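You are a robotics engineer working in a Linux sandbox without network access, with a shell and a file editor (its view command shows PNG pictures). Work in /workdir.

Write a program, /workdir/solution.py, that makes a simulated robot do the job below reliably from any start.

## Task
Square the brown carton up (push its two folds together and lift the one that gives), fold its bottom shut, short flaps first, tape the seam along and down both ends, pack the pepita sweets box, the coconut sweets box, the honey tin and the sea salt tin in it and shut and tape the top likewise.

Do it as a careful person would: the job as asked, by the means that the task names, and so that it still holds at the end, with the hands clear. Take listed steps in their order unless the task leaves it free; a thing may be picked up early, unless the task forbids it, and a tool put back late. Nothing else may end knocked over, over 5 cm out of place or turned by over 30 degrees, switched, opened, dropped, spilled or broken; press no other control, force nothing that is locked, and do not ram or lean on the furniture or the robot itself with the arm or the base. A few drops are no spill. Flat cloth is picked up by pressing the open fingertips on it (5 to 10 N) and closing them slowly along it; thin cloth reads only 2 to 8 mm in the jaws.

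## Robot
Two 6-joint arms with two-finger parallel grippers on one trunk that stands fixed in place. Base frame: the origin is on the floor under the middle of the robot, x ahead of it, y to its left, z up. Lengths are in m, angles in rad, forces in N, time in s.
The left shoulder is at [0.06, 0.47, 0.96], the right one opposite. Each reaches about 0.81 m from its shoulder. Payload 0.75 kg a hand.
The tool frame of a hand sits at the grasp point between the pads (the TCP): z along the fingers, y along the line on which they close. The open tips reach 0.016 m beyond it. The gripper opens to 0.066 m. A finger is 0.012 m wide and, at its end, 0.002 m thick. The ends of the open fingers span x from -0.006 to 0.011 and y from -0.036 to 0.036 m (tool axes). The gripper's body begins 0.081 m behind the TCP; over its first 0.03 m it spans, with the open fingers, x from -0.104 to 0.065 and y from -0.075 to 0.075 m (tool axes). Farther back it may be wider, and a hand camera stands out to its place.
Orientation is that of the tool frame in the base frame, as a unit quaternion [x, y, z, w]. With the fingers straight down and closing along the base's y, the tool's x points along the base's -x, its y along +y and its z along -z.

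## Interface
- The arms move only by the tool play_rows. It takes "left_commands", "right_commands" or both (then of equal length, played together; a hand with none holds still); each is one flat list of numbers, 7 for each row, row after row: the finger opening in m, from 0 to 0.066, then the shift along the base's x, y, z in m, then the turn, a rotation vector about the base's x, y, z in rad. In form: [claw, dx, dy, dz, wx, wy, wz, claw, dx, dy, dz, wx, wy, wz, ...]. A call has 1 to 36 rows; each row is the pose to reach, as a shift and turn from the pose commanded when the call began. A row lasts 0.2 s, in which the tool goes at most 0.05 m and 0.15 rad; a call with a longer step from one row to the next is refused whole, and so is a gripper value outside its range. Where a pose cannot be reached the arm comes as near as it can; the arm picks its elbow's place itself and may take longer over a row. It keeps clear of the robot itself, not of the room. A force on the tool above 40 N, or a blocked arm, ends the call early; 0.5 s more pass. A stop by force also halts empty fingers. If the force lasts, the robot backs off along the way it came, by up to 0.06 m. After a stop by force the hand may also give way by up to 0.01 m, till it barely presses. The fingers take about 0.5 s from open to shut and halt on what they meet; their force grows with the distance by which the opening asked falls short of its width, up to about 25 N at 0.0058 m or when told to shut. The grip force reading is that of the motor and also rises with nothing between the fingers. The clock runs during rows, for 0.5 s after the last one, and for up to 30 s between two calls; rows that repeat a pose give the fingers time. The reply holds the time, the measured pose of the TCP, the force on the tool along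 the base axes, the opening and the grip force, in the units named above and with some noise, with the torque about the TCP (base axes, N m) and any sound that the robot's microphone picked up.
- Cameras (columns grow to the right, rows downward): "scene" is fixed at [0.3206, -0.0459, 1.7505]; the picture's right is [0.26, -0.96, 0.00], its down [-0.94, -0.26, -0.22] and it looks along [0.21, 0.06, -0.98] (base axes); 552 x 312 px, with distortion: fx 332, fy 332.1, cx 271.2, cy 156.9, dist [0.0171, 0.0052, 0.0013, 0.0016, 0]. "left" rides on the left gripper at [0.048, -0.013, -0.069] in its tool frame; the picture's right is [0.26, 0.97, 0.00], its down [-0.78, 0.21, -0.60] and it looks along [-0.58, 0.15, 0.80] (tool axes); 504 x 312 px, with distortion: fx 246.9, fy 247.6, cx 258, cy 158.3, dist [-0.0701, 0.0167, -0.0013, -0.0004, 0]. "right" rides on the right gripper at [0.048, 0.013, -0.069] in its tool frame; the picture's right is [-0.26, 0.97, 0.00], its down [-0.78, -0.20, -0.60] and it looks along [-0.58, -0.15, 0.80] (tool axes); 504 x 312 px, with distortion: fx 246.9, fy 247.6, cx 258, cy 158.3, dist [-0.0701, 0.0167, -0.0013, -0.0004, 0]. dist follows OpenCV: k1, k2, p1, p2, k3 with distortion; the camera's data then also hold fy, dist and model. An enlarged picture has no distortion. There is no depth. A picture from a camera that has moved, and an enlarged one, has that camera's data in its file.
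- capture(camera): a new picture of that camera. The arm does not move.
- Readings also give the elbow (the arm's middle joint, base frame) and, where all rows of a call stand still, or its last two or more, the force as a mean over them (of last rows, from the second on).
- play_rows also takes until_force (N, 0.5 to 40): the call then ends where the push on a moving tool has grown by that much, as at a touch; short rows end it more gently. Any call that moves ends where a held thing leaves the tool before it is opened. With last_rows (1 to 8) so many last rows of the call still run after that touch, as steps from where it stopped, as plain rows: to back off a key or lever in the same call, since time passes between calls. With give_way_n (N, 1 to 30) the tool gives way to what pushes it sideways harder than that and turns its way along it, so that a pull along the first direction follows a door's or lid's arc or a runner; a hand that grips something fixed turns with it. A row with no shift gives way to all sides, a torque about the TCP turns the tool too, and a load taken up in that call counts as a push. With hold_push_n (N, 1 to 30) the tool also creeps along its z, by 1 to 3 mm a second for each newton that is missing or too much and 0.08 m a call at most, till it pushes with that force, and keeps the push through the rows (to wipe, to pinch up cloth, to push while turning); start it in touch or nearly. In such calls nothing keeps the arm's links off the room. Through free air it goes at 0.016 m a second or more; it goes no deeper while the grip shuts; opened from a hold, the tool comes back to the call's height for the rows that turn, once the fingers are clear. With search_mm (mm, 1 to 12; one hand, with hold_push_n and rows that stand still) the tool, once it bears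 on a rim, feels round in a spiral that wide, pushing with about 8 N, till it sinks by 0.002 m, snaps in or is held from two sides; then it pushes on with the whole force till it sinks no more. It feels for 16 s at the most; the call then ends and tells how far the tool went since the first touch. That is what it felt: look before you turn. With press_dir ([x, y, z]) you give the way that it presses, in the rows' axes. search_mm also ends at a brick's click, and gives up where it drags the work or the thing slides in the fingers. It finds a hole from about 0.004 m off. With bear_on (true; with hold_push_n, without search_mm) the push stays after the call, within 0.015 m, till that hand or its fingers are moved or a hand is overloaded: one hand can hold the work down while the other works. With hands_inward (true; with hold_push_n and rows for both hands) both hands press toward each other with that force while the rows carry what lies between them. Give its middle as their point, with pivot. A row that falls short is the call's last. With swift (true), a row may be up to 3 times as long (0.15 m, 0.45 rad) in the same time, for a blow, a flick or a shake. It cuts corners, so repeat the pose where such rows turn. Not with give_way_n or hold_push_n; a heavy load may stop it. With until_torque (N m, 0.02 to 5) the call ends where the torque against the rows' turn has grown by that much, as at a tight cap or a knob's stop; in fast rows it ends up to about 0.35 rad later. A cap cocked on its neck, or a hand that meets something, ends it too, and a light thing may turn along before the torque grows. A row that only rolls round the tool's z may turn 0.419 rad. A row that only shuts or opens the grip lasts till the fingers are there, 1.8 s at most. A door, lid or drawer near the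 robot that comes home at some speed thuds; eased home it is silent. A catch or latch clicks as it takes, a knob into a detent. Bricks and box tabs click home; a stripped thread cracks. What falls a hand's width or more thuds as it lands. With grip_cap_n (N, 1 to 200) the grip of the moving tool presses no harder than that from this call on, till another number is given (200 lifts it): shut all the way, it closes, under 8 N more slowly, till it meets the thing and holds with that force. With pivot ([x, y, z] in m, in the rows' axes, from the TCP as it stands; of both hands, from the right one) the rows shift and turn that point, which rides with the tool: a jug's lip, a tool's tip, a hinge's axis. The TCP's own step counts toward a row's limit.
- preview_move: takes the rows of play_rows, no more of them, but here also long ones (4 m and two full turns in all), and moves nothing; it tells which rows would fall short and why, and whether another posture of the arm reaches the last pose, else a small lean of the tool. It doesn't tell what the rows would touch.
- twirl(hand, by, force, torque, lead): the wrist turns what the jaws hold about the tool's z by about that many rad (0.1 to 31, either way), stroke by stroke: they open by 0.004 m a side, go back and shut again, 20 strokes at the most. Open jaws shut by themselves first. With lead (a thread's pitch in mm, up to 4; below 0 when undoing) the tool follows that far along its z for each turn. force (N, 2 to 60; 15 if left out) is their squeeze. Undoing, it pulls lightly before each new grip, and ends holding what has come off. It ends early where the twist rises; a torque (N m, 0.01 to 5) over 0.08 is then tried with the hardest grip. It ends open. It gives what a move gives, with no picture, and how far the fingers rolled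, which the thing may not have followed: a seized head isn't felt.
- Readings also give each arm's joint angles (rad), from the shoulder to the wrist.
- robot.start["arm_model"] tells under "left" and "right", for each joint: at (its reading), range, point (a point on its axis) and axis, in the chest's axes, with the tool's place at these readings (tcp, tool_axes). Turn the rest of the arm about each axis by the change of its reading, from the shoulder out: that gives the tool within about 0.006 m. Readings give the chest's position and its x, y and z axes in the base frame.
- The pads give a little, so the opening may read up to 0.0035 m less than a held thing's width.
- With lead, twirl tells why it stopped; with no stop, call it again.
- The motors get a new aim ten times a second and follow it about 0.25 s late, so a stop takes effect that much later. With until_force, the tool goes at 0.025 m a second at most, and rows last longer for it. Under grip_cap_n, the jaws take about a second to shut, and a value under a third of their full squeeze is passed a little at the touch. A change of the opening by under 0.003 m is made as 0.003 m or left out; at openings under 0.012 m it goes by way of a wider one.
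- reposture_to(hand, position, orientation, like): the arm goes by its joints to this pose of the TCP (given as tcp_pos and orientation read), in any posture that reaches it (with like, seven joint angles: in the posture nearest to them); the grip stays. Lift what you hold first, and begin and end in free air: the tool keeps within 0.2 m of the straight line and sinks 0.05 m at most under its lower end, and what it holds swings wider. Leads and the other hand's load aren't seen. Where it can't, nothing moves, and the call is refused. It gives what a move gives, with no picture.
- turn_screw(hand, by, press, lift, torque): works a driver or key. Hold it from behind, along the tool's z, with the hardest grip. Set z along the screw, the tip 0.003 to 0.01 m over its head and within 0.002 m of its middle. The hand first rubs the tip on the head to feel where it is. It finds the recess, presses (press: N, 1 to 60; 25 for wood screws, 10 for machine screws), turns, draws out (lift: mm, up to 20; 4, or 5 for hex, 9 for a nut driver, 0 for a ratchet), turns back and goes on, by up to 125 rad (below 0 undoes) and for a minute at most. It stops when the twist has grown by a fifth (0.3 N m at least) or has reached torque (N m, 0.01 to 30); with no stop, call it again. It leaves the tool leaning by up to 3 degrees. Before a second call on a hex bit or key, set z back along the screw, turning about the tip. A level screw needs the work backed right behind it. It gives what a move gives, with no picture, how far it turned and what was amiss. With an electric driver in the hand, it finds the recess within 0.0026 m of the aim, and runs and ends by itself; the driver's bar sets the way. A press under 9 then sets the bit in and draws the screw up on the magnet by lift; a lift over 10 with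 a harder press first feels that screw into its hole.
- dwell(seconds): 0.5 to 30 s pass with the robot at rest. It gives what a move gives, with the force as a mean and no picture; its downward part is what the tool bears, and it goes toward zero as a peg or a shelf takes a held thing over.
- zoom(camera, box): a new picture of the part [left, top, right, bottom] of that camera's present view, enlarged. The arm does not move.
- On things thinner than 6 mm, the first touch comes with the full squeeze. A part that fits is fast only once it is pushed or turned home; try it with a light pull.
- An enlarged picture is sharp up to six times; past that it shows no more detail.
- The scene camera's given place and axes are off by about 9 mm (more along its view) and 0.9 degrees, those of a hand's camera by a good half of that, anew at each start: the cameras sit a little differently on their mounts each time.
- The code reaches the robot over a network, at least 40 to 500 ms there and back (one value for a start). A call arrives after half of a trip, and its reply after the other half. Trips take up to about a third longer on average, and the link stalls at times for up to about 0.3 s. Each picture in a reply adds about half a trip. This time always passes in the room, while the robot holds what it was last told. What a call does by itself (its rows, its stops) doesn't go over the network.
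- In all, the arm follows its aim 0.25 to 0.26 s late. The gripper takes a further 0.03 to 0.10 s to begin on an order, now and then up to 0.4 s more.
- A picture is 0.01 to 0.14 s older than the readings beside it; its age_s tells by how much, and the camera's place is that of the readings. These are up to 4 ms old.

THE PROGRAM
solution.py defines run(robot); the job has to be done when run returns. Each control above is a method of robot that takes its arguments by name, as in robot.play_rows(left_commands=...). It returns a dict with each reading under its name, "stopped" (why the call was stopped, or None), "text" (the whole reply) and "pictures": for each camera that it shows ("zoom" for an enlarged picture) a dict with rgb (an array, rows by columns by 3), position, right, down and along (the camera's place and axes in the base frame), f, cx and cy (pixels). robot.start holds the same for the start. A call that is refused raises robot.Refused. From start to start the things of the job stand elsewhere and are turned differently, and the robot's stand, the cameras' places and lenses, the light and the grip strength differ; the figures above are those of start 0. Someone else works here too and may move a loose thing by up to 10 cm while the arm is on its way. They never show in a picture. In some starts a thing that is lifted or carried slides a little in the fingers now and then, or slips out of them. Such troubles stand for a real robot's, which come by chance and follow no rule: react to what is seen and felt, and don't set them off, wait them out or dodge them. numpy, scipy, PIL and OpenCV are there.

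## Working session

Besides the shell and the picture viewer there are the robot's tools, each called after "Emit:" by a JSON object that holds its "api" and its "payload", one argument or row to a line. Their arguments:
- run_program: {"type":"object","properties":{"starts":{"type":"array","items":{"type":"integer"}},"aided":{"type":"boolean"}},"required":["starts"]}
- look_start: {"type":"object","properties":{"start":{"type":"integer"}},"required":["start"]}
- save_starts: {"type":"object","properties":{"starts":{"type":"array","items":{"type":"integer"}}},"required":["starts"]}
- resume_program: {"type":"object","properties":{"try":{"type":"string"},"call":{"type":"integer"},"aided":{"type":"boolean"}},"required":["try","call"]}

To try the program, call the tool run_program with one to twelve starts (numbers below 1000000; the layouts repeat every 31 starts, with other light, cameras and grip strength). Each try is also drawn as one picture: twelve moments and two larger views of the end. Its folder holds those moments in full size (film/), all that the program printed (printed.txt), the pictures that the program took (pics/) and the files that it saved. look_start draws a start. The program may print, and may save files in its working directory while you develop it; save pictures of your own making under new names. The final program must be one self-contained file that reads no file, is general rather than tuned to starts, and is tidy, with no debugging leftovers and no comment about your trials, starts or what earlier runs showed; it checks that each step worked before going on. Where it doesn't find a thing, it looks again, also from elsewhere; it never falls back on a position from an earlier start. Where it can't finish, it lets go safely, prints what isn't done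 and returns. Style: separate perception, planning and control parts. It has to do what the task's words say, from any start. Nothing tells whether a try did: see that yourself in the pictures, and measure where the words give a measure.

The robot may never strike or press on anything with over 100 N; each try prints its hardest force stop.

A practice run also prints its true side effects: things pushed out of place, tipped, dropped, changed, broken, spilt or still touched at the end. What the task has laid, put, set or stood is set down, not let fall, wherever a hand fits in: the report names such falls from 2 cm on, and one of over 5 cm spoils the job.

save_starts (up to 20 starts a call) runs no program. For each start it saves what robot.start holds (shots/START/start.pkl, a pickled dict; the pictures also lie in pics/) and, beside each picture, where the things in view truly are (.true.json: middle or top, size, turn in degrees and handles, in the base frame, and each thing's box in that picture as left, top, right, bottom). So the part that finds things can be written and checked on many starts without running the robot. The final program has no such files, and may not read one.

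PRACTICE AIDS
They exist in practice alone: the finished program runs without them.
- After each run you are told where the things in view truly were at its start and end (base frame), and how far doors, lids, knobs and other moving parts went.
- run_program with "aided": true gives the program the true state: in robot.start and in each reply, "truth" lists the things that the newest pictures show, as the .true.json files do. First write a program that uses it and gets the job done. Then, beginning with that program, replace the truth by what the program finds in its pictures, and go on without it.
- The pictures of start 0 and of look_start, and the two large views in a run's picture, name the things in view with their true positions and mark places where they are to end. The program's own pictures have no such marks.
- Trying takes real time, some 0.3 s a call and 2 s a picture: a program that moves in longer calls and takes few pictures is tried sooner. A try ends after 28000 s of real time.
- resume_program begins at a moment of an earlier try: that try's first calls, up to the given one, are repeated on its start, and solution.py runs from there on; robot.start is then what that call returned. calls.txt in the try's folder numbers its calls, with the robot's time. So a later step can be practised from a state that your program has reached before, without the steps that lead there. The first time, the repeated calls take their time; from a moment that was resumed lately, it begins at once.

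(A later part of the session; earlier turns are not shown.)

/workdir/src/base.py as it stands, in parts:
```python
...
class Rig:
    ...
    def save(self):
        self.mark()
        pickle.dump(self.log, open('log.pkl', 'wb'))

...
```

Emit:
{"api": "run_program", "payload": {
  "starts": [32,36,37,76]
}}

```text
start 32: the program ran to its end; ended at 1593 s after 1250 calls; force stops 0; side effects: pepita sweets box was let fall 2 cm into its place; picture: runs/103_start32/film.png
truly, at the start (base frame, m): brown carton middle [0.5, -0.177, 0.732], turned -75.0 degrees; pepita sweets box middle [0.575, 0.15, 0.753], turned 71.0 degrees; brown carton inside top [0.457, -0.188, 0.803], turned -75.0 degrees; coconut sweets box middle [0.695, 0.226, 0.758], turned 79.0 degrees; honey tin middle [0.667, 0.125, 0.759], turned 75.0 degrees; sea salt tin middle [0.603, 0.252, 0.759], turned 75.0 degrees; brown carton left bottom flap middle [0.412, -0.169, 0.738], turned to 0.0 degrees (shut 90.0, open 0.0); brown carton front bottom flap middle [0.416, -0.199, 0.732], turned to 0.0 degrees (shut 90.0, open 0.0); brown carton back bottom flap middle [0.453, -0.334, 0.741], turned to 0.0 degrees (shut 90.0, open 0.0); brown carton left wall middle [0.492, -0.147, 0.738], turned to 2.0 degrees (shut 90.0, open 0.0); parts board middle [0.634, 0.186, 0.734], turned 75.0 degrees; brown carton back wall middle [0.536, -0.312, 0.741], turned to 178.0 degrees (shut 90.0, open 0.0); brown carton left top flap middle [0.571, -0.126, 0.738], turned to 0.0 degrees (shut 90.0, open 0.0); brown carton front top flap middle [0.583, -0.154, 0.732], turned to 0.0 degrees (shut 90.0, open 0.0); brown carton back top flap middle [0.619, -0.289, 0.741], turned to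 0.0 degrees (shut 90.0, open 0.0)
truly, at the end (base frame, m): brown carton middle [0.494, -0.025, 0.782], turned -6.0 degrees; brown carton back top flap middle [0.489, -0.133, 0.833], turned to 90.2 degrees (shut 90.0, open 0.0)
truly, parts that move: brown carton left bottom flap turns from 90 (shut) to 0 (open) degrees: 0 at the start, -0.2 to 99.9 on the way, 89.7 at the end; brown carton front bottom flap turns from 90 (shut) to 0 (open) degrees: 0 at the start, 0 to 90.3 on the way, 90 at the end; brown carton back bottom flap turns from 90 (shut) to 0 (open) degrees: 0 at the start, 0 to 90.4 on the way, 90 at the end; brown carton left wall turns from 90 (shut) to 0 (open) degrees: 2 at the start, 2 to 135 on the way, 87.2 at the end; brown carton back wall turns from 90 (shut) to 0 (open) degrees: 178 at the start, 45 to 178 on the way, 92.8 at the end; brown carton left top flap turns from 90 (shut) to 0 (open) degrees: 0 at the start, 0 to 146.4 on the way, 89.8 at the end; brown carton front top flap turns from 90 (shut) to 0 (open) degrees: 0 at the start, -0.2 to 90.3 on the way, 89.6 at the end; brown carton back top flap turns from 90 (shut) to 0 (open) degrees: 0 at the start, -4.1 to 90.4 on the way, 90.2 at the end
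Done: find the things
Done: make room
Done: square the carton up
Done: stand it up
Done: shut and tape its bottom
Done: turn it over
Done: move it to be packed
Done: pack the honey tin
Done: pack the sea salt tin
Setback: no room or reach to hand the coconut sweets box over
Done: pack the coconut sweets box
Done: pack the pepita sweets box
Setback: the strip of tape is not whole
Done: shut and tape its top
Done: put the tape gun back
The carton is packed and taped shut.

start 36: the program ran to its end; ended at 1332 s after 1006 calls; force stops 0; side effects: none; picture: runs/103_start36/film.png
truly, at the start (base frame, m): pepita sweets box middle [0.573, 0.115, 0.753], turned -171.0 degrees; brown carton inside top [0.414, -0.206, 0.803], turned -96.0 degrees; coconut sweets box middle [0.449, 0.184, 0.758], turned -163.0 degrees; honey tin middle [0.551, 0.208, 0.759], turned -167.0 degrees; sea salt tin middle [0.471, 0.09, 0.759], turned -167.0 degrees; brown carton left bottom flap middle [0.38, -0.172, 0.738], turned to 0.0 degrees (shut 90.0, open 0.0); brown carton front bottom flap middle [0.373, -0.202, 0.732], turned to 0.0 degrees (shut 90.0, open 0.0); brown carton left wall middle [0.462, -0.181, 0.738], turned to 2.0 degrees (shut 90.0, open 0.0); brown carton back bottom flap middle [0.357, -0.341, 0.741], turned to 0.0 degrees (shut 90.0, open 0.0); brown carton left top flap middle [0.544, -0.191, 0.738], turned to 0.0 degrees (shut 90.0, open 0.0); brown carton back wall middle [0.443, -0.35, 0.741], turned to 178.0 degrees (shut 90.0, open 0.0); brown carton front top flap middle [0.544, -0.221, 0.732], turned to 0.0 degrees (shut 90.0, open 0.0); brown carton back top flap middle [0.529, -0.36, 0.741], turned to 0.0 degrees (shut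 90.0, open 0.0)
truly, at the end (base frame, m): brown carton middle [0.496, -0.029, 0.782], turned -10.0 degrees; red tape gun middle [0.491, -0.578, 0.759], turned -2.0 degrees; brown carton back top flap middle [0.485, -0.136, 0.833], turned to 90.3 degrees (shut 90.0, open 0.0)
truly, parts that move: brown carton left bottom flap turns from 90 (shut) to 0 (open) degrees: 0 at the start, -0.2 to 99 on the way, 89.7 at the end; brown carton front bottom flap turns from 90 (shut) to 0 (open) degrees: 0 at the start, -0.5 to 90.3 on the way, 90 at the end; brown carton left wall turns from 90 (shut) to 0 (open) degrees: 2 at the start, 2 to 135 on the way, 87.3 at the end; brown carton back bottom flap turns from 90 (shut) to 0 (open) degrees: 0 at the start, 0 to 90.3 on the way, 90 at the end; brown carton left top flap turns from 90 (shut) to 0 (open) degrees: 0 at the start, 0 to 148.7 on the way, 89.9 at the end; brown carton back wall turns from 90 (shut) to 0 (open) degrees: 178 at the start, 45 to 178 on the way, 92.7 at the end; brown carton front top flap turns from 90 (shut) to 0 (open) degrees: 0 at the start, -0.1 to 90.3 on the way, 89.8 at the end; brown carton back top flap turns from 90 (shut) to 0 (open) degrees: 0 at the start, -3.2 to 90.4 on the way, 90.3 at the end
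Done: find the things
Done: make room
Done: square the carton up
Done: stand it up
Done: shut and tape its bottom
Done: turn it over
Done: move it to be packed
Done: pack the honey tin
Done: pack the sea salt tin
Done: pack the coconut sweets box
Setback: the pepita sweets box has been moved
Done: pack the pepita sweets box
Done: shut and tape its top
Done: put the tape gun back
The carton is packed and taped shut.

start 37: the program ran to its end; ended at 1682 s after 1040 calls; force stops 0; side effects: none; picture: runs/103_start37/film.png
truly, at the start (base frame, m): brown carton middle [0.44, -0.16, 0.732], turned -90.0 degrees; pepita sweets box middle [0.578, 0.224, 0.753], turned -99.0 degrees; brown carton inside top [0.395, -0.16, 0.803], turned -90.0 degrees; coconut sweets box middle [0.473, 0.127, 0.758], turned -91.0 degrees; honey tin middle [0.483, 0.232, 0.759], turned -95.0 degrees; sea salt tin middle [0.569, 0.119, 0.759], turned -95.0 degrees; brown carton left bottom flap middle [0.358, -0.13, 0.738], turned to 0.0 degrees (shut 90.0, open 0.0); brown carton front bottom flap middle [0.354, -0.16, 0.732], turned to 0.0 degrees (shut 90.0, open 0.0); brown carton back bottom flap middle [0.354, -0.3, 0.741], turned to 0.0 degrees (shut 90.0, open 0.0); brown carton left wall middle [0.44, -0.13, 0.738], turned to 2.0 degrees (shut 90.0, open 0.0); brown carton back wall middle [0.44, -0.3, 0.741], turned to 178.0 degrees (shut 90.0, open 0.0); parts board middle [0.526, 0.178, 0.734], turned -95.0 degrees; brown carton left top flap middle [0.522, -0.13, 0.738], turned to 0.0 degrees (shut 90.0, open 0.0); brown carton front top flap middle [0.526, -0.16, 0.732], turned to 0.0 degrees (shut 90.0, open 0.0); brown carton back top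 flap middle [0.526, -0.3, 0.741], turned to 0.0 degrees (shut 90.0, open 0.0)
truly, at the end (base frame, m): brown carton middle [0.507, -0.028, 0.782], turned -10.0 degrees; red tape gun middle [0.478, -0.541, 0.759], turned 0.0 degrees
truly, parts that move: brown carton left bottom flap turns from 90 (shut) to 0 (open) degrees: 0 at the start, -0.2 to 93.7 on the way, 89.7 at the end; brown carton front bottom flap turns from 90 (shut) to 0 (open) degrees: 0 at the start, -1.5 to 90.4 on the way, 90 at the end; brown carton back bottom flap turns from 90 (shut) to 0 (open) degrees: 0 at the start, -0.2 to 90.4 on the way, 90 at the end; brown carton left wall turns from 90 (shut) to 0 (open) degrees: 2 at the start, 2 to 135 on the way, 88.2 at the end; brown carton back wall turns from 90 (shut) to 0 (open) degrees: 178 at the start, 45 to 178 on the way, 91.8 at the end; brown carton left top flap turns from 90 (shut) to 0 (open) degrees: 0 at the start, 0 to 147.7 on the way, 89.9 at the end; brown carton front top flap turns from 90 (shut) to 0 (open) degrees: 0 at the start, -0.3 to 90.3 on the way, 89.5 at the end; brown carton back top flap turns from 90 (shut) to 0 (open) degrees: 0 at the start, -4.3 to 90.3 on the way, 90.2 at the end
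Done: find the things
Done: make room
Done: square the carton up
Done: stand it up
Done: shut and tape its bottom
Done: turn it over
Done: move it to be packed
Done: pack the honey tin
Done: pack the sea salt tin
Setback: stopped in row 7 (left hand): the held thing left the tool; the commanded pose is now the measured one
Done: pack the coconut sweets box
Done: pack the pepita sweets box
Done: shut and tape its top
Done: put the tape gun back
The carton is packed and taped shut.

start 76: the program ran to its end; ended at 1400 s after 988 calls; force stops 0; side effects: none; picture: runs/103_start76/film.png
truly, at the start (base frame, m): brown carton middle [0.496, -0.16, 0.732], turned -74.0 degrees; pepita sweets box middle [0.507, 0.2, 0.753], turned 28.0 degrees; brown carton inside top [0.453, -0.173, 0.803], turned -74.0 degrees; coconut sweets box middle [0.647, 0.173, 0.758], turned 36.0 degrees; honey tin middle [0.557, 0.118, 0.759], turned 32.0 degrees; sea salt tin middle [0.596, 0.255, 0.759], turned 32.0 degrees; parts board middle [0.575, 0.185, 0.734], turned 32.0 degrees; brown carton left bottom flap middle [0.408, -0.154, 0.738], turned to 0.0 degrees (shut 90.0, open 0.0); brown carton front bottom flap middle [0.413, -0.184, 0.732], turned to 0.0 degrees (shut 90.0, open 0.0); brown carton left wall middle [0.487, -0.131, 0.738], turned to 2.0 degrees (shut 90.0, open 0.0); brown carton back bottom flap middle [0.452, -0.319, 0.741], turned to 0.0 degrees (shut 90.0, open 0.0); brown carton left top flap middle [0.566, -0.108, 0.738], turned to 0.0 degrees (shut 90.0, open 0.0); brown carton front top flap middle [0.578, -0.136, 0.732], turned to 0.0 degrees (shut 90.0, open 0.0); brown carton back wall middle [0.535, -0.294, 0.741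], turned to 178.0 degrees (shut 90.0, open 0.0); brown carton back top flap middle [0.618, -0.27, 0.741], turned to 0.0 degrees (shut 90.0, open 0.0)
truly, at the end (base frame, m): brown carton middle [0.491, -0.031, 0.782], turned -12.0 degrees; brown carton back top flap middle [0.473, -0.137, 0.833], turned to 90.2 degrees (shut 90.0, open 0.0); brown carton back wall middle [0.466, -0.172, 0.782], turned to 91.7 degrees (shut 90.0, open 0.0)
truly, parts that move: brown carton left bottom flap turns from 90 (shut) to 0 (open) degrees: 0 at the start, -0.2 to 93.3 on the way, 89.7 at the end; brown carton front bottom flap turns from 90 (shut) to 0 (open) degrees: 0 at the start, -1.7 to 90.3 on the way, 90 at the end; brown carton left wall turns from 90 (shut) to 0 (open) degrees: 2 at the start, 2 to 135 on the way, 88.3 at the end; brown carton back bottom flap turns from 90 (shut) to 0 (open) degrees: 0 at the start, -0.6 to 90.4 on the way, 90 at the end; brown carton left top flap turns from 90 (shut) to 0 (open) degrees: 0 at the start, 0 to 149.2 on the way, 89.9 at the end; brown carton front top flap turns from 90 (shut) to 0 (open) degrees: 0 at the start, -0.6 to 90.3 on the way, 89.3 at the end; brown carton back wall turns from 90 (shut) to 0 (open) degrees: 178 at the start, 45 to 178 on the way, 91.7 at the end; brown carton back top flap turns from 90 (shut) to 0 (open) degrees: 0 at the start, -2.3 to 90.3 on the way, 90.2 at the end
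Done: find the things
Done: make room
Done: square the carton up
Done: stand it up
Done: shut and tape its bottom
Done: turn it over
Done: move it to be packed
Done: pack the honey tin
Done: pack the sea salt tin
Done: pack the coconut sweets box
Done: pack the pepita sweets box
Done: shut and tape its top
Done: put the tape gun back
The carton is packed and taped shut.
```

View /workdir/runs/103_start32/film.png

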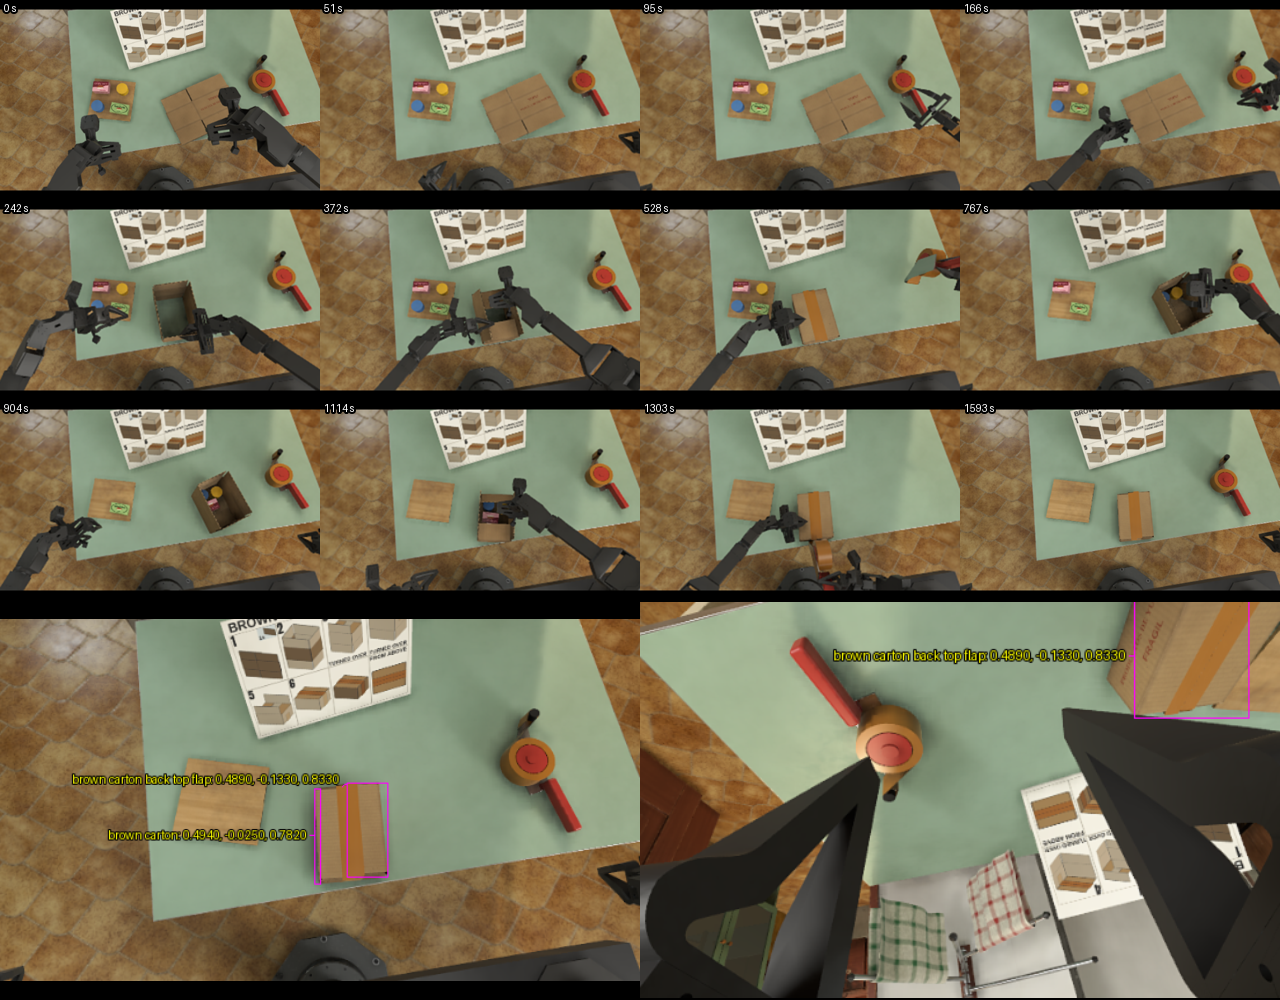

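View /workdir/runs/103_start37/film.png

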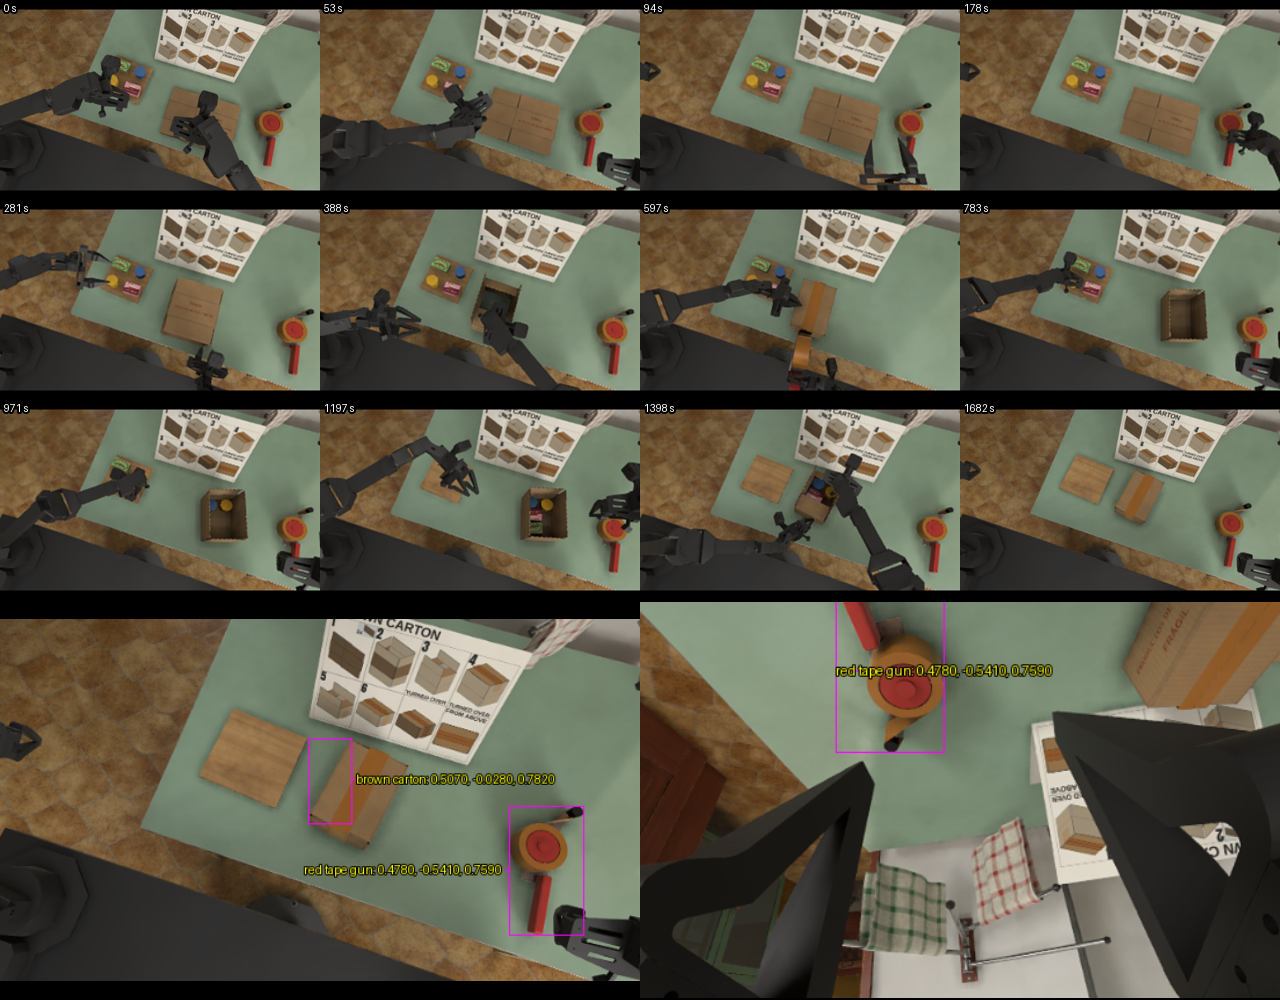

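```bash
cd /workdir; ls runs/103_start32/film
```

```text
00_0s.png
01_51s.png
02_95s.png
03_166s.png
04_242s.png
05_372s.png
06_528s.png
07_767s.png
08_904s.png
09_1114s.png
10_1303s.png
11_1593s.png
```

```bash
cd /workdir; python3 - <<'EOF'
from PIL import Image
runs=['103_start36','103_start76','100_start41','100_start53']
out=Image.new('RGB',(1280,4*300))
for i,r in enumerate(runs):
    im=Image.open(f'runs/{r}/film.png').convert('RGB')
    out.paste(im.crop((0,600,1280,1000)).resize((960,300)),(0,i*300))
    out.paste(im.crop((320,400,640,600)).resize((320,200)),(960,i*300))
out.save('/tmp/ends.png')
EOF
```

```text
(no output)
```

View /tmp/ends.png

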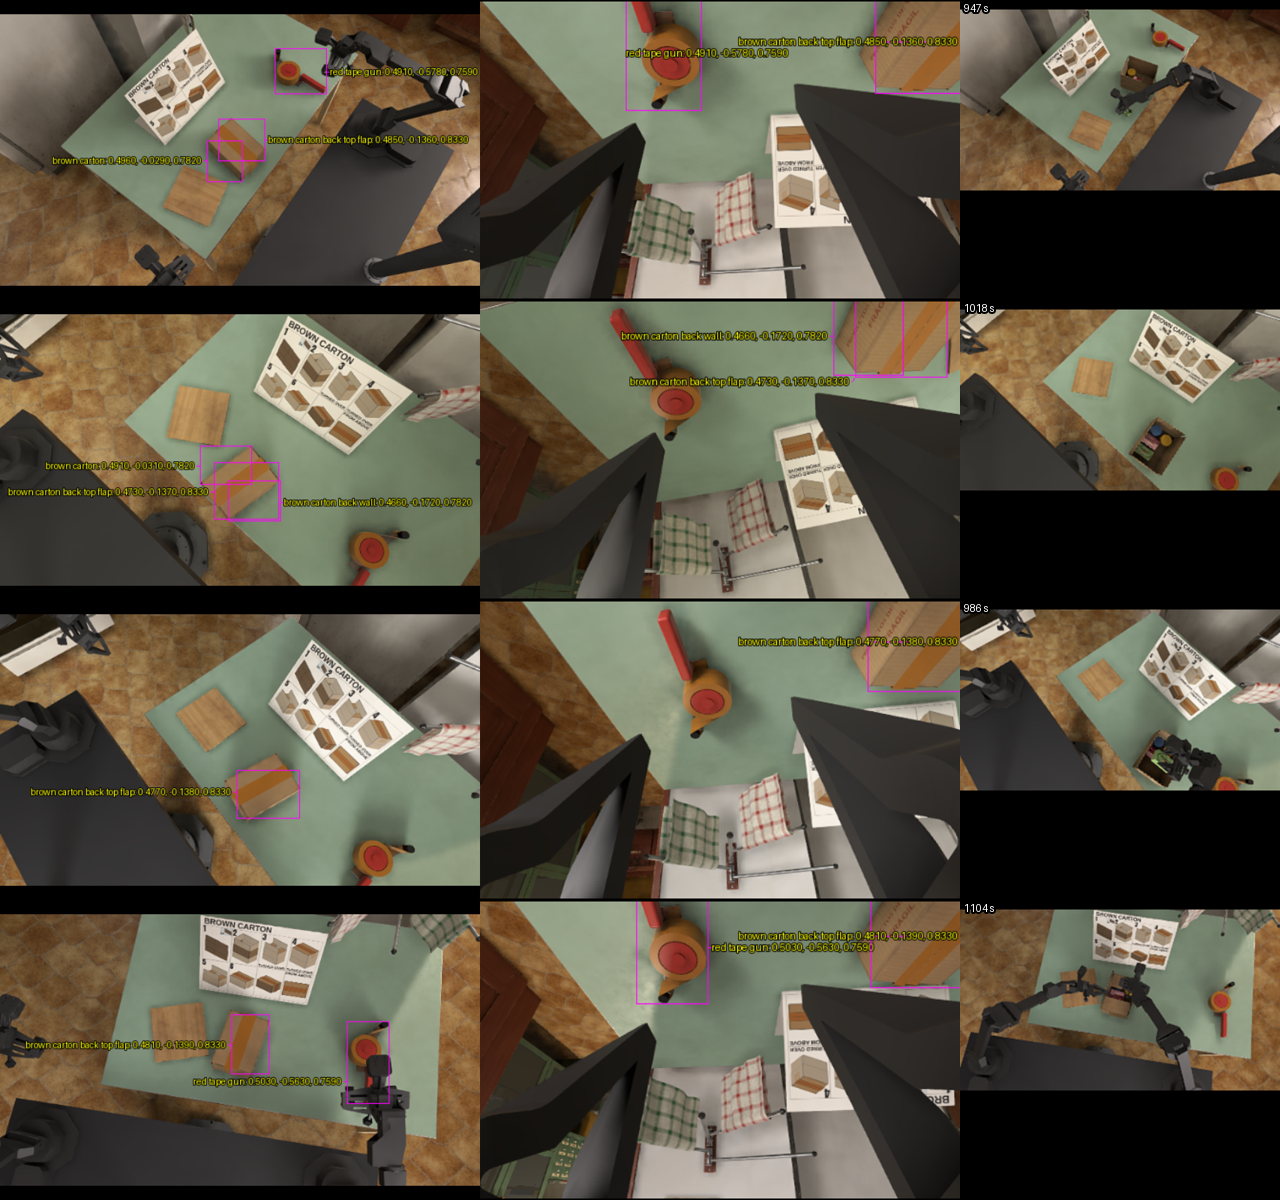

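Emit:
{"api": "run_program", "payload": {
  "starts": [40,43,47,50]
}}

```text
start 40: the program ran to its end; ended at 1351 s after 1054 calls; force stops 0; side effects: none; picture: runs/104_start40/film.png
truly, at the start (base frame, m): pepita sweets box middle [0.494, 0.118, 0.753], turned 82.0 degrees; brown carton inside top [0.504, -0.182, 0.803], turned -85.0 degrees; coconut sweets box middle [0.596, 0.217, 0.758], turned 90.0 degrees; honey tin middle [0.59, 0.112, 0.759], turned 86.0 degrees; sea salt tin middle [0.5, 0.223, 0.759], turned 86.0 degrees; brown carton left bottom flap middle [0.464, -0.155, 0.738], turned to 0.0 degrees (shut 90.0, open 0.0); brown carton front bottom flap middle [0.462, -0.186, 0.732], turned to 0.0 degrees (shut 90.0, open 0.0); parts board middle [0.545, 0.165, 0.734], turned 86.0 degrees; brown carton back bottom flap middle [0.474, -0.325, 0.741], turned to 0.0 degrees (shut 90.0, open 0.0); brown carton left wall middle [0.546, -0.148, 0.738], turned to 2.0 degrees (shut 90.0, open 0.0); brown carton back wall middle [0.56, -0.318, 0.741], turned to 178.0 degrees (shut 90.0, open 0.0)
truly, at the end (base frame, m): brown carton middle [0.539, -0.031, 0.782], turned -15.0 degrees
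truly, parts that move: brown carton left bottom flap turns from 90 (shut) to 0 (open) degrees: 0 at the start, -0.1 to 96.4 on the way, 89.7 at the end; brown carton front bottom flap turns from 90 (shut) to 0 (open) degrees: 0 at the start, -2.2 to 90.3 on the way, 90 at the end; brown carton back bottom flap turns from 90 (shut) to 0 (open) degrees: 0 at the start, 0 to 90.4 on the way, 90 at the end; brown carton left wall turns from 90 (shut) to 0 (open) degrees: 2 at the start, 2 to 135 on the way, 88.9 at the end; brown carton back wall turns from 90 (shut) to 0 (open) degrees: 178 at the start, 45 to 178 on the way, 91.1 at the end; brown carton left top flap turns from 90 (shut) to 0 (open) degrees: 0 at the start, -0.4 to 146.3 on the way, 89.9 at the end; brown carton front top flap turns from 90 (shut) to 0 (open) degrees: 0 at the start, 0 to 90.3 on the way, 89.3 at the end; brown carton back top flap turns from 90 (shut) to 0 (open) degrees: 0 at the start, -1.6 to 90.3 on the way, 90.2 at the end
Done: find the things
Done: make room
Done: square the carton up
Done: stand it up
Done: shut and tape its bottom
Done: turn it over
Done: move it to be packed
Done: pack the honey tin
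Done: pack the sea salt tin
Done: pack the coconut sweets box
Done: pack the pepita sweets box
Done: shut and tape its top
Done: put the tape gun back
The carton is packed and taped shut.

start 43: the program ran to its end; ended at 847 s after 623 calls; force stops 0; side effects: none; picture: runs/104_start43/film.png
truly, at the start (base frame, m): brown carton middle [0.48, -0.094, 0.732], turned -69.0 degrees; pepita sweets box middle [0.614, 0.282, 0.753], turned -115.0 degrees; brown carton inside top [0.438, -0.111, 0.803], turned -69.0 degrees; coconut sweets box middle [0.486, 0.219, 0.758], turned -107.0 degrees; honey tin middle [0.524, 0.317, 0.759], turned -111.0 degrees; sea salt tin middle [0.576, 0.184, 0.759], turned -111.0 degrees; parts board middle [0.551, 0.253, 0.734], turned -111.0 degrees; brown carton left bottom flap middle [0.392, -0.097, 0.738], turned to 0.0 degrees (shut 90.0, open 0.0); brown carton front bottom flap middle [0.399, -0.126, 0.732], turned to 0.0 degrees (shut 90.0, open 0.0); brown carton left wall middle [0.469, -0.066, 0.738], turned to 2.0 degrees (shut 90.0, open 0.0); brown carton back bottom flap middle [0.451, -0.256, 0.741], turned to 0.0 degrees (shut 90.0, open 0.0); brown carton left top flap middle [0.545, -0.036, 0.738], turned to 0.0 degrees (shut 90.0, open 0.0); brown carton front top flap middle [0.56, -0.063, 0.732], turned to 0.0 degrees (shut 90.0, open 0.0); brown carton back wall middle [0.531, -0.225, 0.741], turned to 178.0 degrees (shut 90.0, open 0.0)
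truly, at the end (base frame, m): brown carton middle [0.44, -0.231, 0.784], turned 15.0 degrees; pepita sweets box middle [0.614, 0.282, 0.753], turned -115.0 degrees; brown carton inside top [0.458, -0.3, 0.738], turned 15.0 degrees; coconut sweets box middle [0.486, 0.219, 0.758], turned -107.0 degrees; honey tin middle [0.5, -0.159, 0.751], turned -148.0 degrees; sea salt tin middle [0.576, 0.184, 0.759], turned -111.0 degrees; brown carton left top flap middle [0.362, -0.327, 0.866], turned to -0.0 degrees (shut 90.0, open 0.0); brown carton back top flap middle [0.482, -0.37, 0.869], turned to -1.3 degrees (shut 90.0, open 0.0); brown carton front top flap middle [0.44, -0.232, 0.87], turned to 1.1 degrees (shut 90.0, open 0.0); brown carton left wall middle [0.362, -0.326, 0.783], turned to 88.1 degrees (shut 90.0, open 0.0); brown carton back wall middle [0.481, -0.369, 0.782], turned to 91.9 degrees (shut 90.0, open 0.0); brown carton right top flap middle [0.559, -0.274, 0.866], turned to 0.0 degrees (shut 90.0, open 0.0); brown carton left bottom flap middle [0.396, -0.315, 0.736], turned to 89.8 degrees (shut 90.0, open 0.0); brown carton back bottom flap middle [0.472, -0.334, 0.732], turned to 90.2 degrees (shut 90.0, open 0.0); brown carton right wall middle [0.559, -0.274, 0.783], turned to 88.1 degrees (shut 90.0, open 0.0); brown carton front bottom flap middle [0.449, -0.265, 0.732], turned to 89.4 degrees (shut 90.0, open 0.0)
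truly, parts that move: brown carton left bottom flap turns from 90 (shut) to 0 (open) degrees: 0 at the start, -0.1 to 96.8 on the way, 89.8 at the end; brown carton front bottom flap turns from 90 (shut) to 0 (open) degrees: 0 at the start, -1.9 to 90.3 on the way, 89.4 at the end; brown carton left wall turns from 90 (shut) to 0 (open) degrees: 2 at the start, 2 to 135 on the way, 88.1 at the end; brown carton back bottom flap turns from 90 (shut) to 0 (open) degrees: 0 at the start, -0.1 to 90.4 on the way, 90.2 at the end; brown carton left top flap turns from 90 (shut) to 0 (open) degrees: 0 at the start, 0 to 0 on the way, -0 at the end; brown carton front top flap turns from 90 (shut) to 0 (open) degrees: 0 at the start, -0.5 to 3.1 on the way, 1.1 at the end; brown carton back wall turns from 90 (shut) to 0 (open) degrees: 178 at the start, 45 to 178 on the way, 91.9 at the end; brown carton back top flap turns from 90 (shut) to 0 (open) degrees: 0 at the start, -1.3 to 2.6 on the way, -1.3 at the end
Done: find the things
Done: make room
Done: square the carton up
Done: stand it up
Done: shut and tape its bottom
Done: turn it over
Done: move it to be packed
Setback: stopped in row 26 (right hand): the held thing left the tool; the commanded pose is now the measured one
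Setback: stopped in row 7 (right hand): the held thing left the tool; the commanded pose is now the measured one
Setback: no room or reach to get at the honey tin
Setback: no room or reach to get at the honey tin
Setback: no room or reach to get at the honey tin
Setback: no room or reach to get at the honey tin
Setback: no room or reach to get at the honey tin
Setback: no room or reach to get at the honey tin
Not done: pack the honey tin; pack the sea salt tin; pack the coconut sweets box; pack the pepita sweets box; shut and tape its top; put the tape gun back

start 47: the program ran to its end; ended at 1570 s after 989 calls; force stops 0; side effects: none; picture: runs/104_start47/film.png
truly, at the start (base frame, m): brown carton middle [0.468, -0.167, 0.732], turned -96.0 degrees; pepita sweets box middle [0.473, 0.146, 0.753], turned 94.0 degrees; brown carton inside top [0.423, -0.162, 0.803], turned -96.0 degrees; coconut sweets box middle [0.554, 0.263, 0.758], turned 102.0 degrees; honey tin middle [0.568, 0.159, 0.759], turned 98.0 degrees; sea salt tin middle [0.459, 0.25, 0.759], turned 98.0 degrees; brown carton left bottom flap middle [0.389, -0.128, 0.738], turned to 0.0 degrees (shut 90.0, open 0.0); brown carton front bottom flap middle [0.382, -0.158, 0.732], turned to 0.0 degrees (shut 90.0, open 0.0); brown carton left wall middle [0.471, -0.137, 0.738], turned to 2.0 degrees (shut 90.0, open 0.0); brown carton back bottom flap middle [0.367, -0.297, 0.741], turned to 0.0 degrees (shut 90.0, open 0.0); brown carton back wall middle [0.453, -0.306, 0.741], turned to 178.0 degrees (shut 90.0, open 0.0); parts board middle [0.514, 0.202, 0.734], turned 98.0 degrees; brown carton left top flap middle [0.553, -0.146, 0.738], turned to 0.0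 degrees (shut 90.0, open 0.0); brown carton front top flap middle [0.554, -0.176, 0.732], turned to 0.0 degrees (shut 90.0, open 0.0); brown carton back top flap middle [0.539, -0.315, 0.741], turned to 0.0 degrees (shut 90.0, open 0.0)
truly, at the end (base frame, m): brown carton middle [0.493, -0.021, 0.782], turned -7.0 degrees; red tape gun middle [0.545, -0.508, 0.759], turned -6.0 degrees
truly, parts that move: brown carton left bottom flap turns from 90 (shut) to 0 (open) degrees: 0 at the start, -0.2 to 94.8 on the way, 89.7 at the end; brown carton front bottom flap turns from 90 (shut) to 0 (open) degrees: 0 at the start, -1.5 to 90.4 on the way, 90 at the end; brown carton left wall turns from 90 (shut) to 0 (open) degrees: 2 at the start, 2 to 135 on the way, 88 at the end; brown carton back bottom flap turns from 90 (shut) to 0 (open) degrees: 0 at the start, -0.2 to 90.4 on the way, 90 at the end; brown carton back wall turns from 90 (shut) to 0 (open) degrees: 178 at the start, 45 to 178 on the way, 92 at the end; brown carton left top flap turns from 90 (shut) to 0 (open) degrees: 0 at the start, 0 to 149.4 on the way, 89.9 at the end; brown carton front top flap turns from 90 (shut) to 0 (open) degrees: 0 at the start, -0.2 to 90.3 on the way, 90.1 at the end; brown carton back top flap turns from 90 (shut) to 0 (open) degrees: 0 at the start, -6.3 to 90.4 on the way, 90.2 at the end
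Done: find the things
Done: make room
Done: square the carton up
Done: stand it up
Setback: a flap has jammed
Done: shut and tape its bottom
Done: turn it over
Done: move it to be packed
Done: pack the honey tin
Done: pack the sea salt tin
Done: pack the coconut sweets box
Done: pack the pepita sweets box
Done: shut and tape its top
Done: put the tape gun back
The carton is packed and taped shut.

start 50: the program ran to its end; ended at 2183 s after 1298 calls; force stops 0; side effects: none; picture: runs/104_start50/film.png
truly, at the start (base frame, m): brown carton middle [0.359, -0.2, 0.732], turned -72.0 degrees; pepita sweets box middle [0.374, 0.109, 0.753], turned 2.0 degrees; brown carton inside top [0.316, -0.213, 0.803], turned -72.0 degrees; coconut sweets box middle [0.488, 0.023, 0.758], turned 10.0 degrees; honey tin middle [0.383, 0.013, 0.759], turned 6.0 degrees; sea salt tin middle [0.478, 0.119, 0.759], turned 6.0 degrees; parts board middle [0.428, 0.066, 0.734], turned 6.0 degrees; brown carton left wall middle [0.35, -0.171, 0.738], turned to 2.0 degrees (shut 90.0, open 0.0); brown carton left bottom flap middle [0.271, -0.196, 0.738], turned to 0.0 degrees (shut 90.0, open 0.0); brown carton front bottom flap middle [0.277, -0.226, 0.732], turned to 0.0 degrees (shut 90.0, open 0.0); brown carton back wall middle [0.402, -0.333, 0.741], turned to 178.0 degrees (shut 90.0, open 0.0); brown carton left top flap middle [0.428, -0.146, 0.738], turned to 0.0 degrees (shut 90.0, open 0.0); brown carton front top flap middle [0.441, -0.173, 0.732], turned to 0.0 degrees (shut 90.0, open 0.0); brown carton back bottom flap middle [0.32, -0.359, 0.741], turned to 0.0 degrees (shut 90.0, open 0.0); brown carton back top flap middle [0.484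, -0.306, 0.741], turned to 0.0 degrees (shut 90.0, open 0.0); red tape gun middle [0.4, -0.568, 0.759], turned 0.0 degrees
truly, at the end (base frame, m): brown carton middle [0.499, -0.075, 0.782], turned -13.0 degrees; red tape gun middle [0.396, -0.568, 0.759], turned 0.0 degrees; brown carton back top flap middle [0.481, -0.181, 0.833], turned to 90.2 degrees (shut 90.0, open 0.0); brown carton back wall middle [0.474, -0.216, 0.782], turned to 92.7 degrees (shut 90.0, open 0.0); brown carton left top flap middle [0.422, -0.129, 0.829], turned to 89.9 degrees (shut 90.0, open 0.0)
truly, parts that move: brown carton left wall turns from 90 (shut) to 0 (open) degrees: 2 at the start, 2 to 135 on the way, 87.3 at the end; brown carton left bottom flap turns from 90 (shut) to 0 (open) degrees: 0 at the start, 0 to 97.3 on the way, 89.7 at the end; brown carton front bottom flap turns from 90 (shut) to 0 (open) degrees: 0 at the start, 0 to 90.3 on the way, 90 at the end; brown carton back wall turns from 90 (shut) to 0 (open) degrees: 178 at the start, 45 to 178 on the way, 92.7 at the end; brown carton left top flap turns from 90 (shut) to 0 (open) degrees: 0 at the start, 0 to 150 on the way, 89.9 at the end; brown carton front top flap turns from 90 (shut) to 0 (open) degrees: 0 at the start, -0.1 to 90.3 on the way, 89.9 at the end; brown carton back bottom flap turns from 90 (shut) to 0 (open) degrees: 0 at the start, -0.1 to 90.4 on the way, 90 at the end; brown carton back top flap turns from 90 (shut) to 0 (open) degrees: 0 at the start, -3.4 to 90.4 on the way, 90.2 at the end
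Done: find the things
Done: make room
Done: square the carton up
Done: stand it up
Done: shut and tape its bottom
Done: turn it over
Done: move it to be packed
Done: pack the honey tin
Setback: stopped in row 11 (right hand): the held thing left the tool; the commanded pose is now the measured one
Done: pack the sea salt tin
Done: pack the coconut sweets box
Done: pack the pepita sweets box
Setback: the right hand cannot reach
Setback: the right hand has missed the tape gun
Setback: the right hand has missed the tape gun
Done: shut and tape its top
Done: put the tape gun back
The carton is packed and taped shut.
```

View /workdir/runs/104_start43/film.png

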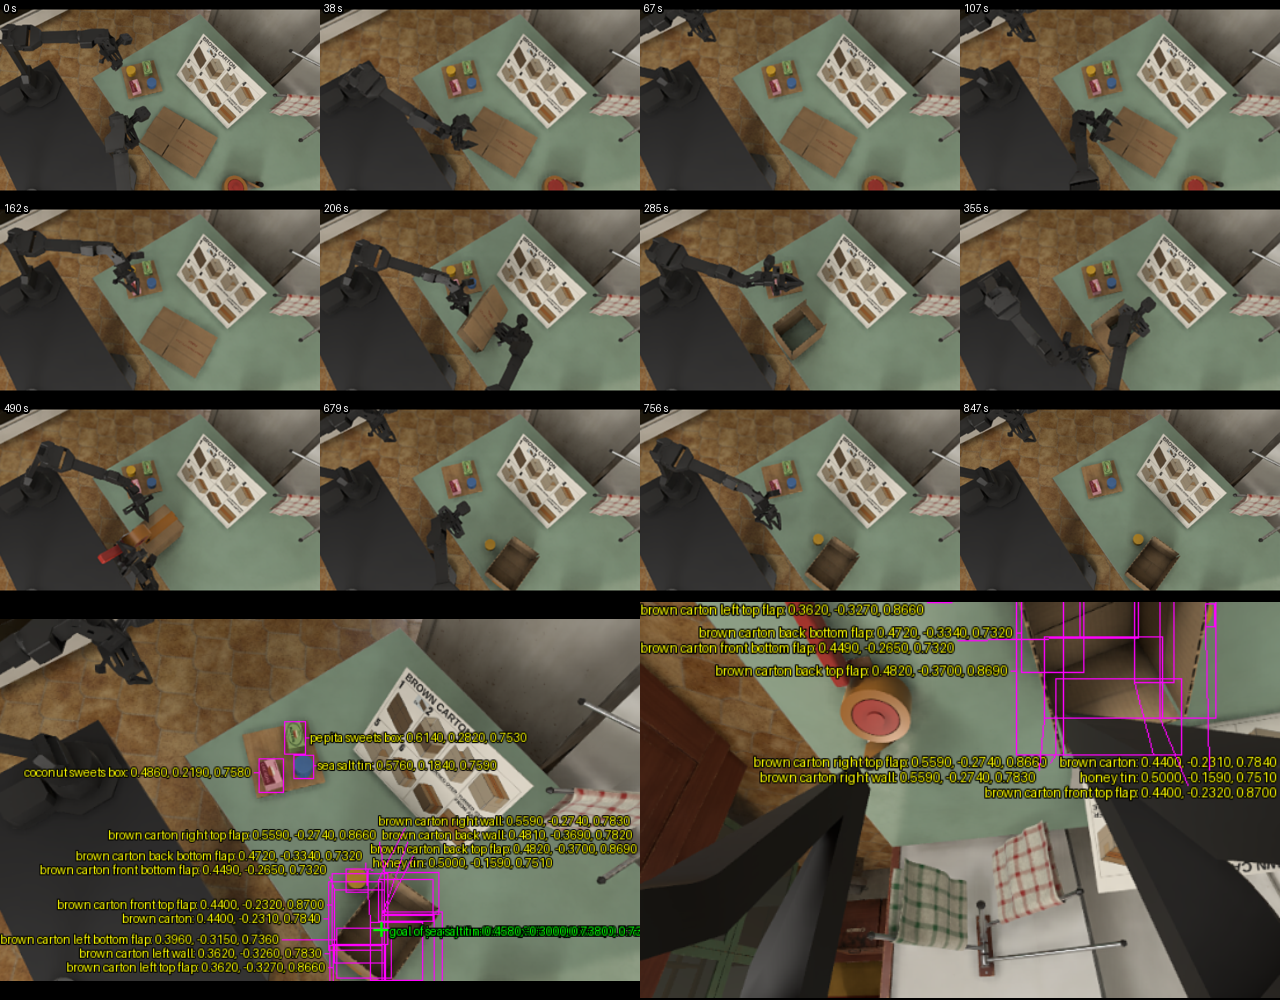

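```bash
cd /workdir
sed -n 395,560p part/7_job.py
```

```text
        self.rig.move('left', way_aside, 0.06)
        taper.roll(legs['along'], -Z, 8.3)
        taper.roll_out(legs['to the edge'], 8.3)
        taper.line_up(legs['to the near wall'])
        taper.roll(legs['down'], X, 5.4)
        taper.cut(legs['cut'])
        taper.fly(legs['off'], joined_on=False)

    def put_gun_back(self):
        for _ in range(3):
            gun = self.find_gun()
            if length(place_of(gun - self.gun_home)) < 0.015 and abs(yaw_of(gun @ inverse(self.gun_home))) < 8:
                return
            self.slide_gun(gun, self.gun_home)
        raise Setback('the tape gun is not in its place')

    def bear_gun(self, share, path):
        """Move the right hand while it bears this share of the tape gun's weight."""
        self.right.load, self.right.carried = [(6, share * GUN_MASS, GUN_BALANCE)], CARRIED_GUN if share else ()
        self.right.contact = place_of(inverse(ON_HANDLE) @ ROLLER) * bool(share)
        self.rig.move('right', path, 0.08)

    def turn_over(self):
        if self.setbacks:
            self.find_carton()
        if self.carton.lower == SHUT:
            return
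        end, paths = self.plans.turning(self.carton.pose)
        for side, opening in zip(SIDES, (0, OPEN)):
            self.approach(side, joined(*paths[side]), opening)
        self.rig.follow({side: paths[side][0][1] for side in SIDES})
        self.rig.settle(*SIDES)
        self.lookout.confirm('carton', [])
        self.rig.follow({side: paths[side][0][2] for side in SIDES}, 0.04)
        span = self.squeeze({side: paths[side][0][[2, 2]] for side in SIDES}, 7)
        state('squeezed %.4f' % span)  # dev
        if self.squeeze({side: paths[side][1][:8] for side in SIDES}, 7, 0.07) < span - 0.015:
            raise Setback('the carton has slipped from between the hands')
        state('turned %.4f' % length(place_of(self.left.pose - self.right.pose)))  # dev
        self.carton = Carton(end, lower=SHUT)
        self.squeeze({side: paths[side][1][8] for side in SIDES}, 7, 0.04)
        self.rig.follow({side: paths[side][1][9] for side in SIDES}, 0.05)
        self.rig.follow({side: paths[side][1][10] for side in SIDES})
        self.find_carton()

    def move_carton(self, end):
        path = self.plans.shifting(self.carton, end)
        self.grasp('right', 'carton', path, 0.04, CARD)
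        self.rig.move('right', path, 0.07)
        self.rig.settle('right')
        self.let_go('right', 0.03)
        self.carton = self.carton._replace(pose=end)
        self.find_carton()
        compare('moved'); mark('moved')  # dev

    def move_for_packing(self):
        if self.setbacks:
            self.find_carton()
        self.move_carton(self.plans.packing_pose())

    def keep_in_reach(self, height, late=False):
        """Bring the carton to the best place for the work, unless it stands nearly as well."""
        ease = self.plans.work_ease(self.carton.pose, late)
        if ease < 0.3:
            best = self.plans.work_pose(height, late)
            if ease < 0.3 * self.plans.work_ease(best, late):
                self.move_carton(best)

    def seal(self, height):
        self.strips *= bool(self.setbacks)
        if self.gun_fallen:
            self.find_gun()
        if self.setbacks or height == ON_BOTTOM:
            self.find_released_carton()
        if max(self.carton.upper[LEFT::2]) < 25:
            self.fold_short_flaps(height)
        self.fold_long_flaps()
        mark('shut')  # dev
        self.tape_seam(self.hold_flaps())

    @contextlib.contextmanager
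    def carrying(self, side, name, path):
        """Take one of the goods at the path's start. After a setback it is set down there again."""
        self.grasp(side, name, path, OPEN, np.ptp(GOODS[name].corners[:, 1]), 9 if name.endswith('box') else 16)
        arm = self.rig.arms[side]
        try:
            yield
        except Setback:
            if arm.width > 0.02:
                self.rig.move(side, joined(raised(arm.goal, path[1, 2, 3] - arm.goal[2, 3]), path[1::-1]), 0.06)
            raise

    def hand_over(self, name, pose):
        self.lookout.go('right', RESTING)
        try:
            path = self.plans.handing_over(name, pose, self.carton.pose)
        except NoWay:
            self.lookout.note_good(name, self.drag('left', name, self.plans.drawing_good(name, pose), 0.026) @ pose)
            pose = self.lookout.find_good(name, ['left'])
            path = self.plans.handing_over(name, pose, self.carton.pose)
        with self.carrying('left', name, path):
            self.rig.move('left', path[:-1], 0.08)
            self.rig.move('left', path[-1], 0.05, -2 * Z)
        self.let_go('left', OPEN)
        self.lookout.note_good(name, path[-1] @ inverse(path[0]) @ pose)

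    def put_in(self, name):
        self.lookout.go('left', RESTING)
        path = self.plans.pack(name, self.lookout.find_good(name, ['right']), self.carton.pose)
        with self.carrying('right', name, path):
            self.rig.move('right', path[:3], 0.08)
            self.rig.settle('right')
            self.lookout.confirm('carton', [])
            mark('over')  # dev
            self.bear_down('right', path[3:], (0, 0, 0, 0))
            self.rig.settle('right', tolerance=0.002)
        state('low %.4f' % self.right.width); goods(name)  # dev
        self.rig.grip('right', self.right.width + 0.01)
        self.rig.move('right', joined(raised(path[-1], 0.03), path[4:1:-1]))

    def pack(self, name):
        if self.setbacks:
            self.find_carton()
        with contextlib.suppress(Unseen):      # what is not on the table any more may be in the carton
            pose = self.lookout.find_good(name, ['left'])
            if self.plans.within_reach(name, pose, self.carton.pose) < 0.4:
                self.hand_over(name, pose)
            self.put_in(name)
        self.find_carton(['right'], 0.03)
        self.lookout.find_packed(name)
        goods(name); mark(name)  # dev

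    def steps(self):
        yield 'find the things', self.look_around
        yield 'make room', self.make_room
        yield 'square the carton up', self.square_up
        yield 'stand it up', self.stand_up
        yield 'shut and tape its bottom', self.seal, ON_FLAPS
        yield 'turn it over', self.turn_over
        yield 'move it to be packed', self.move_for_packing
        for name in SLOTS:
            yield f'pack the {name}', self.pack, name
        yield 'shut and tape its top', self.seal, ON_BOTTOM
        yield 'put the tape gun back', self.put_gun_back

    def run(self):
        steps = list(self.steps())
        while steps and self.attempt(*steps[0][1:]):
            mark(steps[0][0]); compare(steps[0][0][:12])  # dev
            print(f'Done: {steps.pop(0)[0]}')
        self.withdraw()
        print('Not done: ' + '; '.join(step[0] for step in steps) if steps else 'The carton is packed and taped shut.')


def run(robot):
    Job(robot).run()
```

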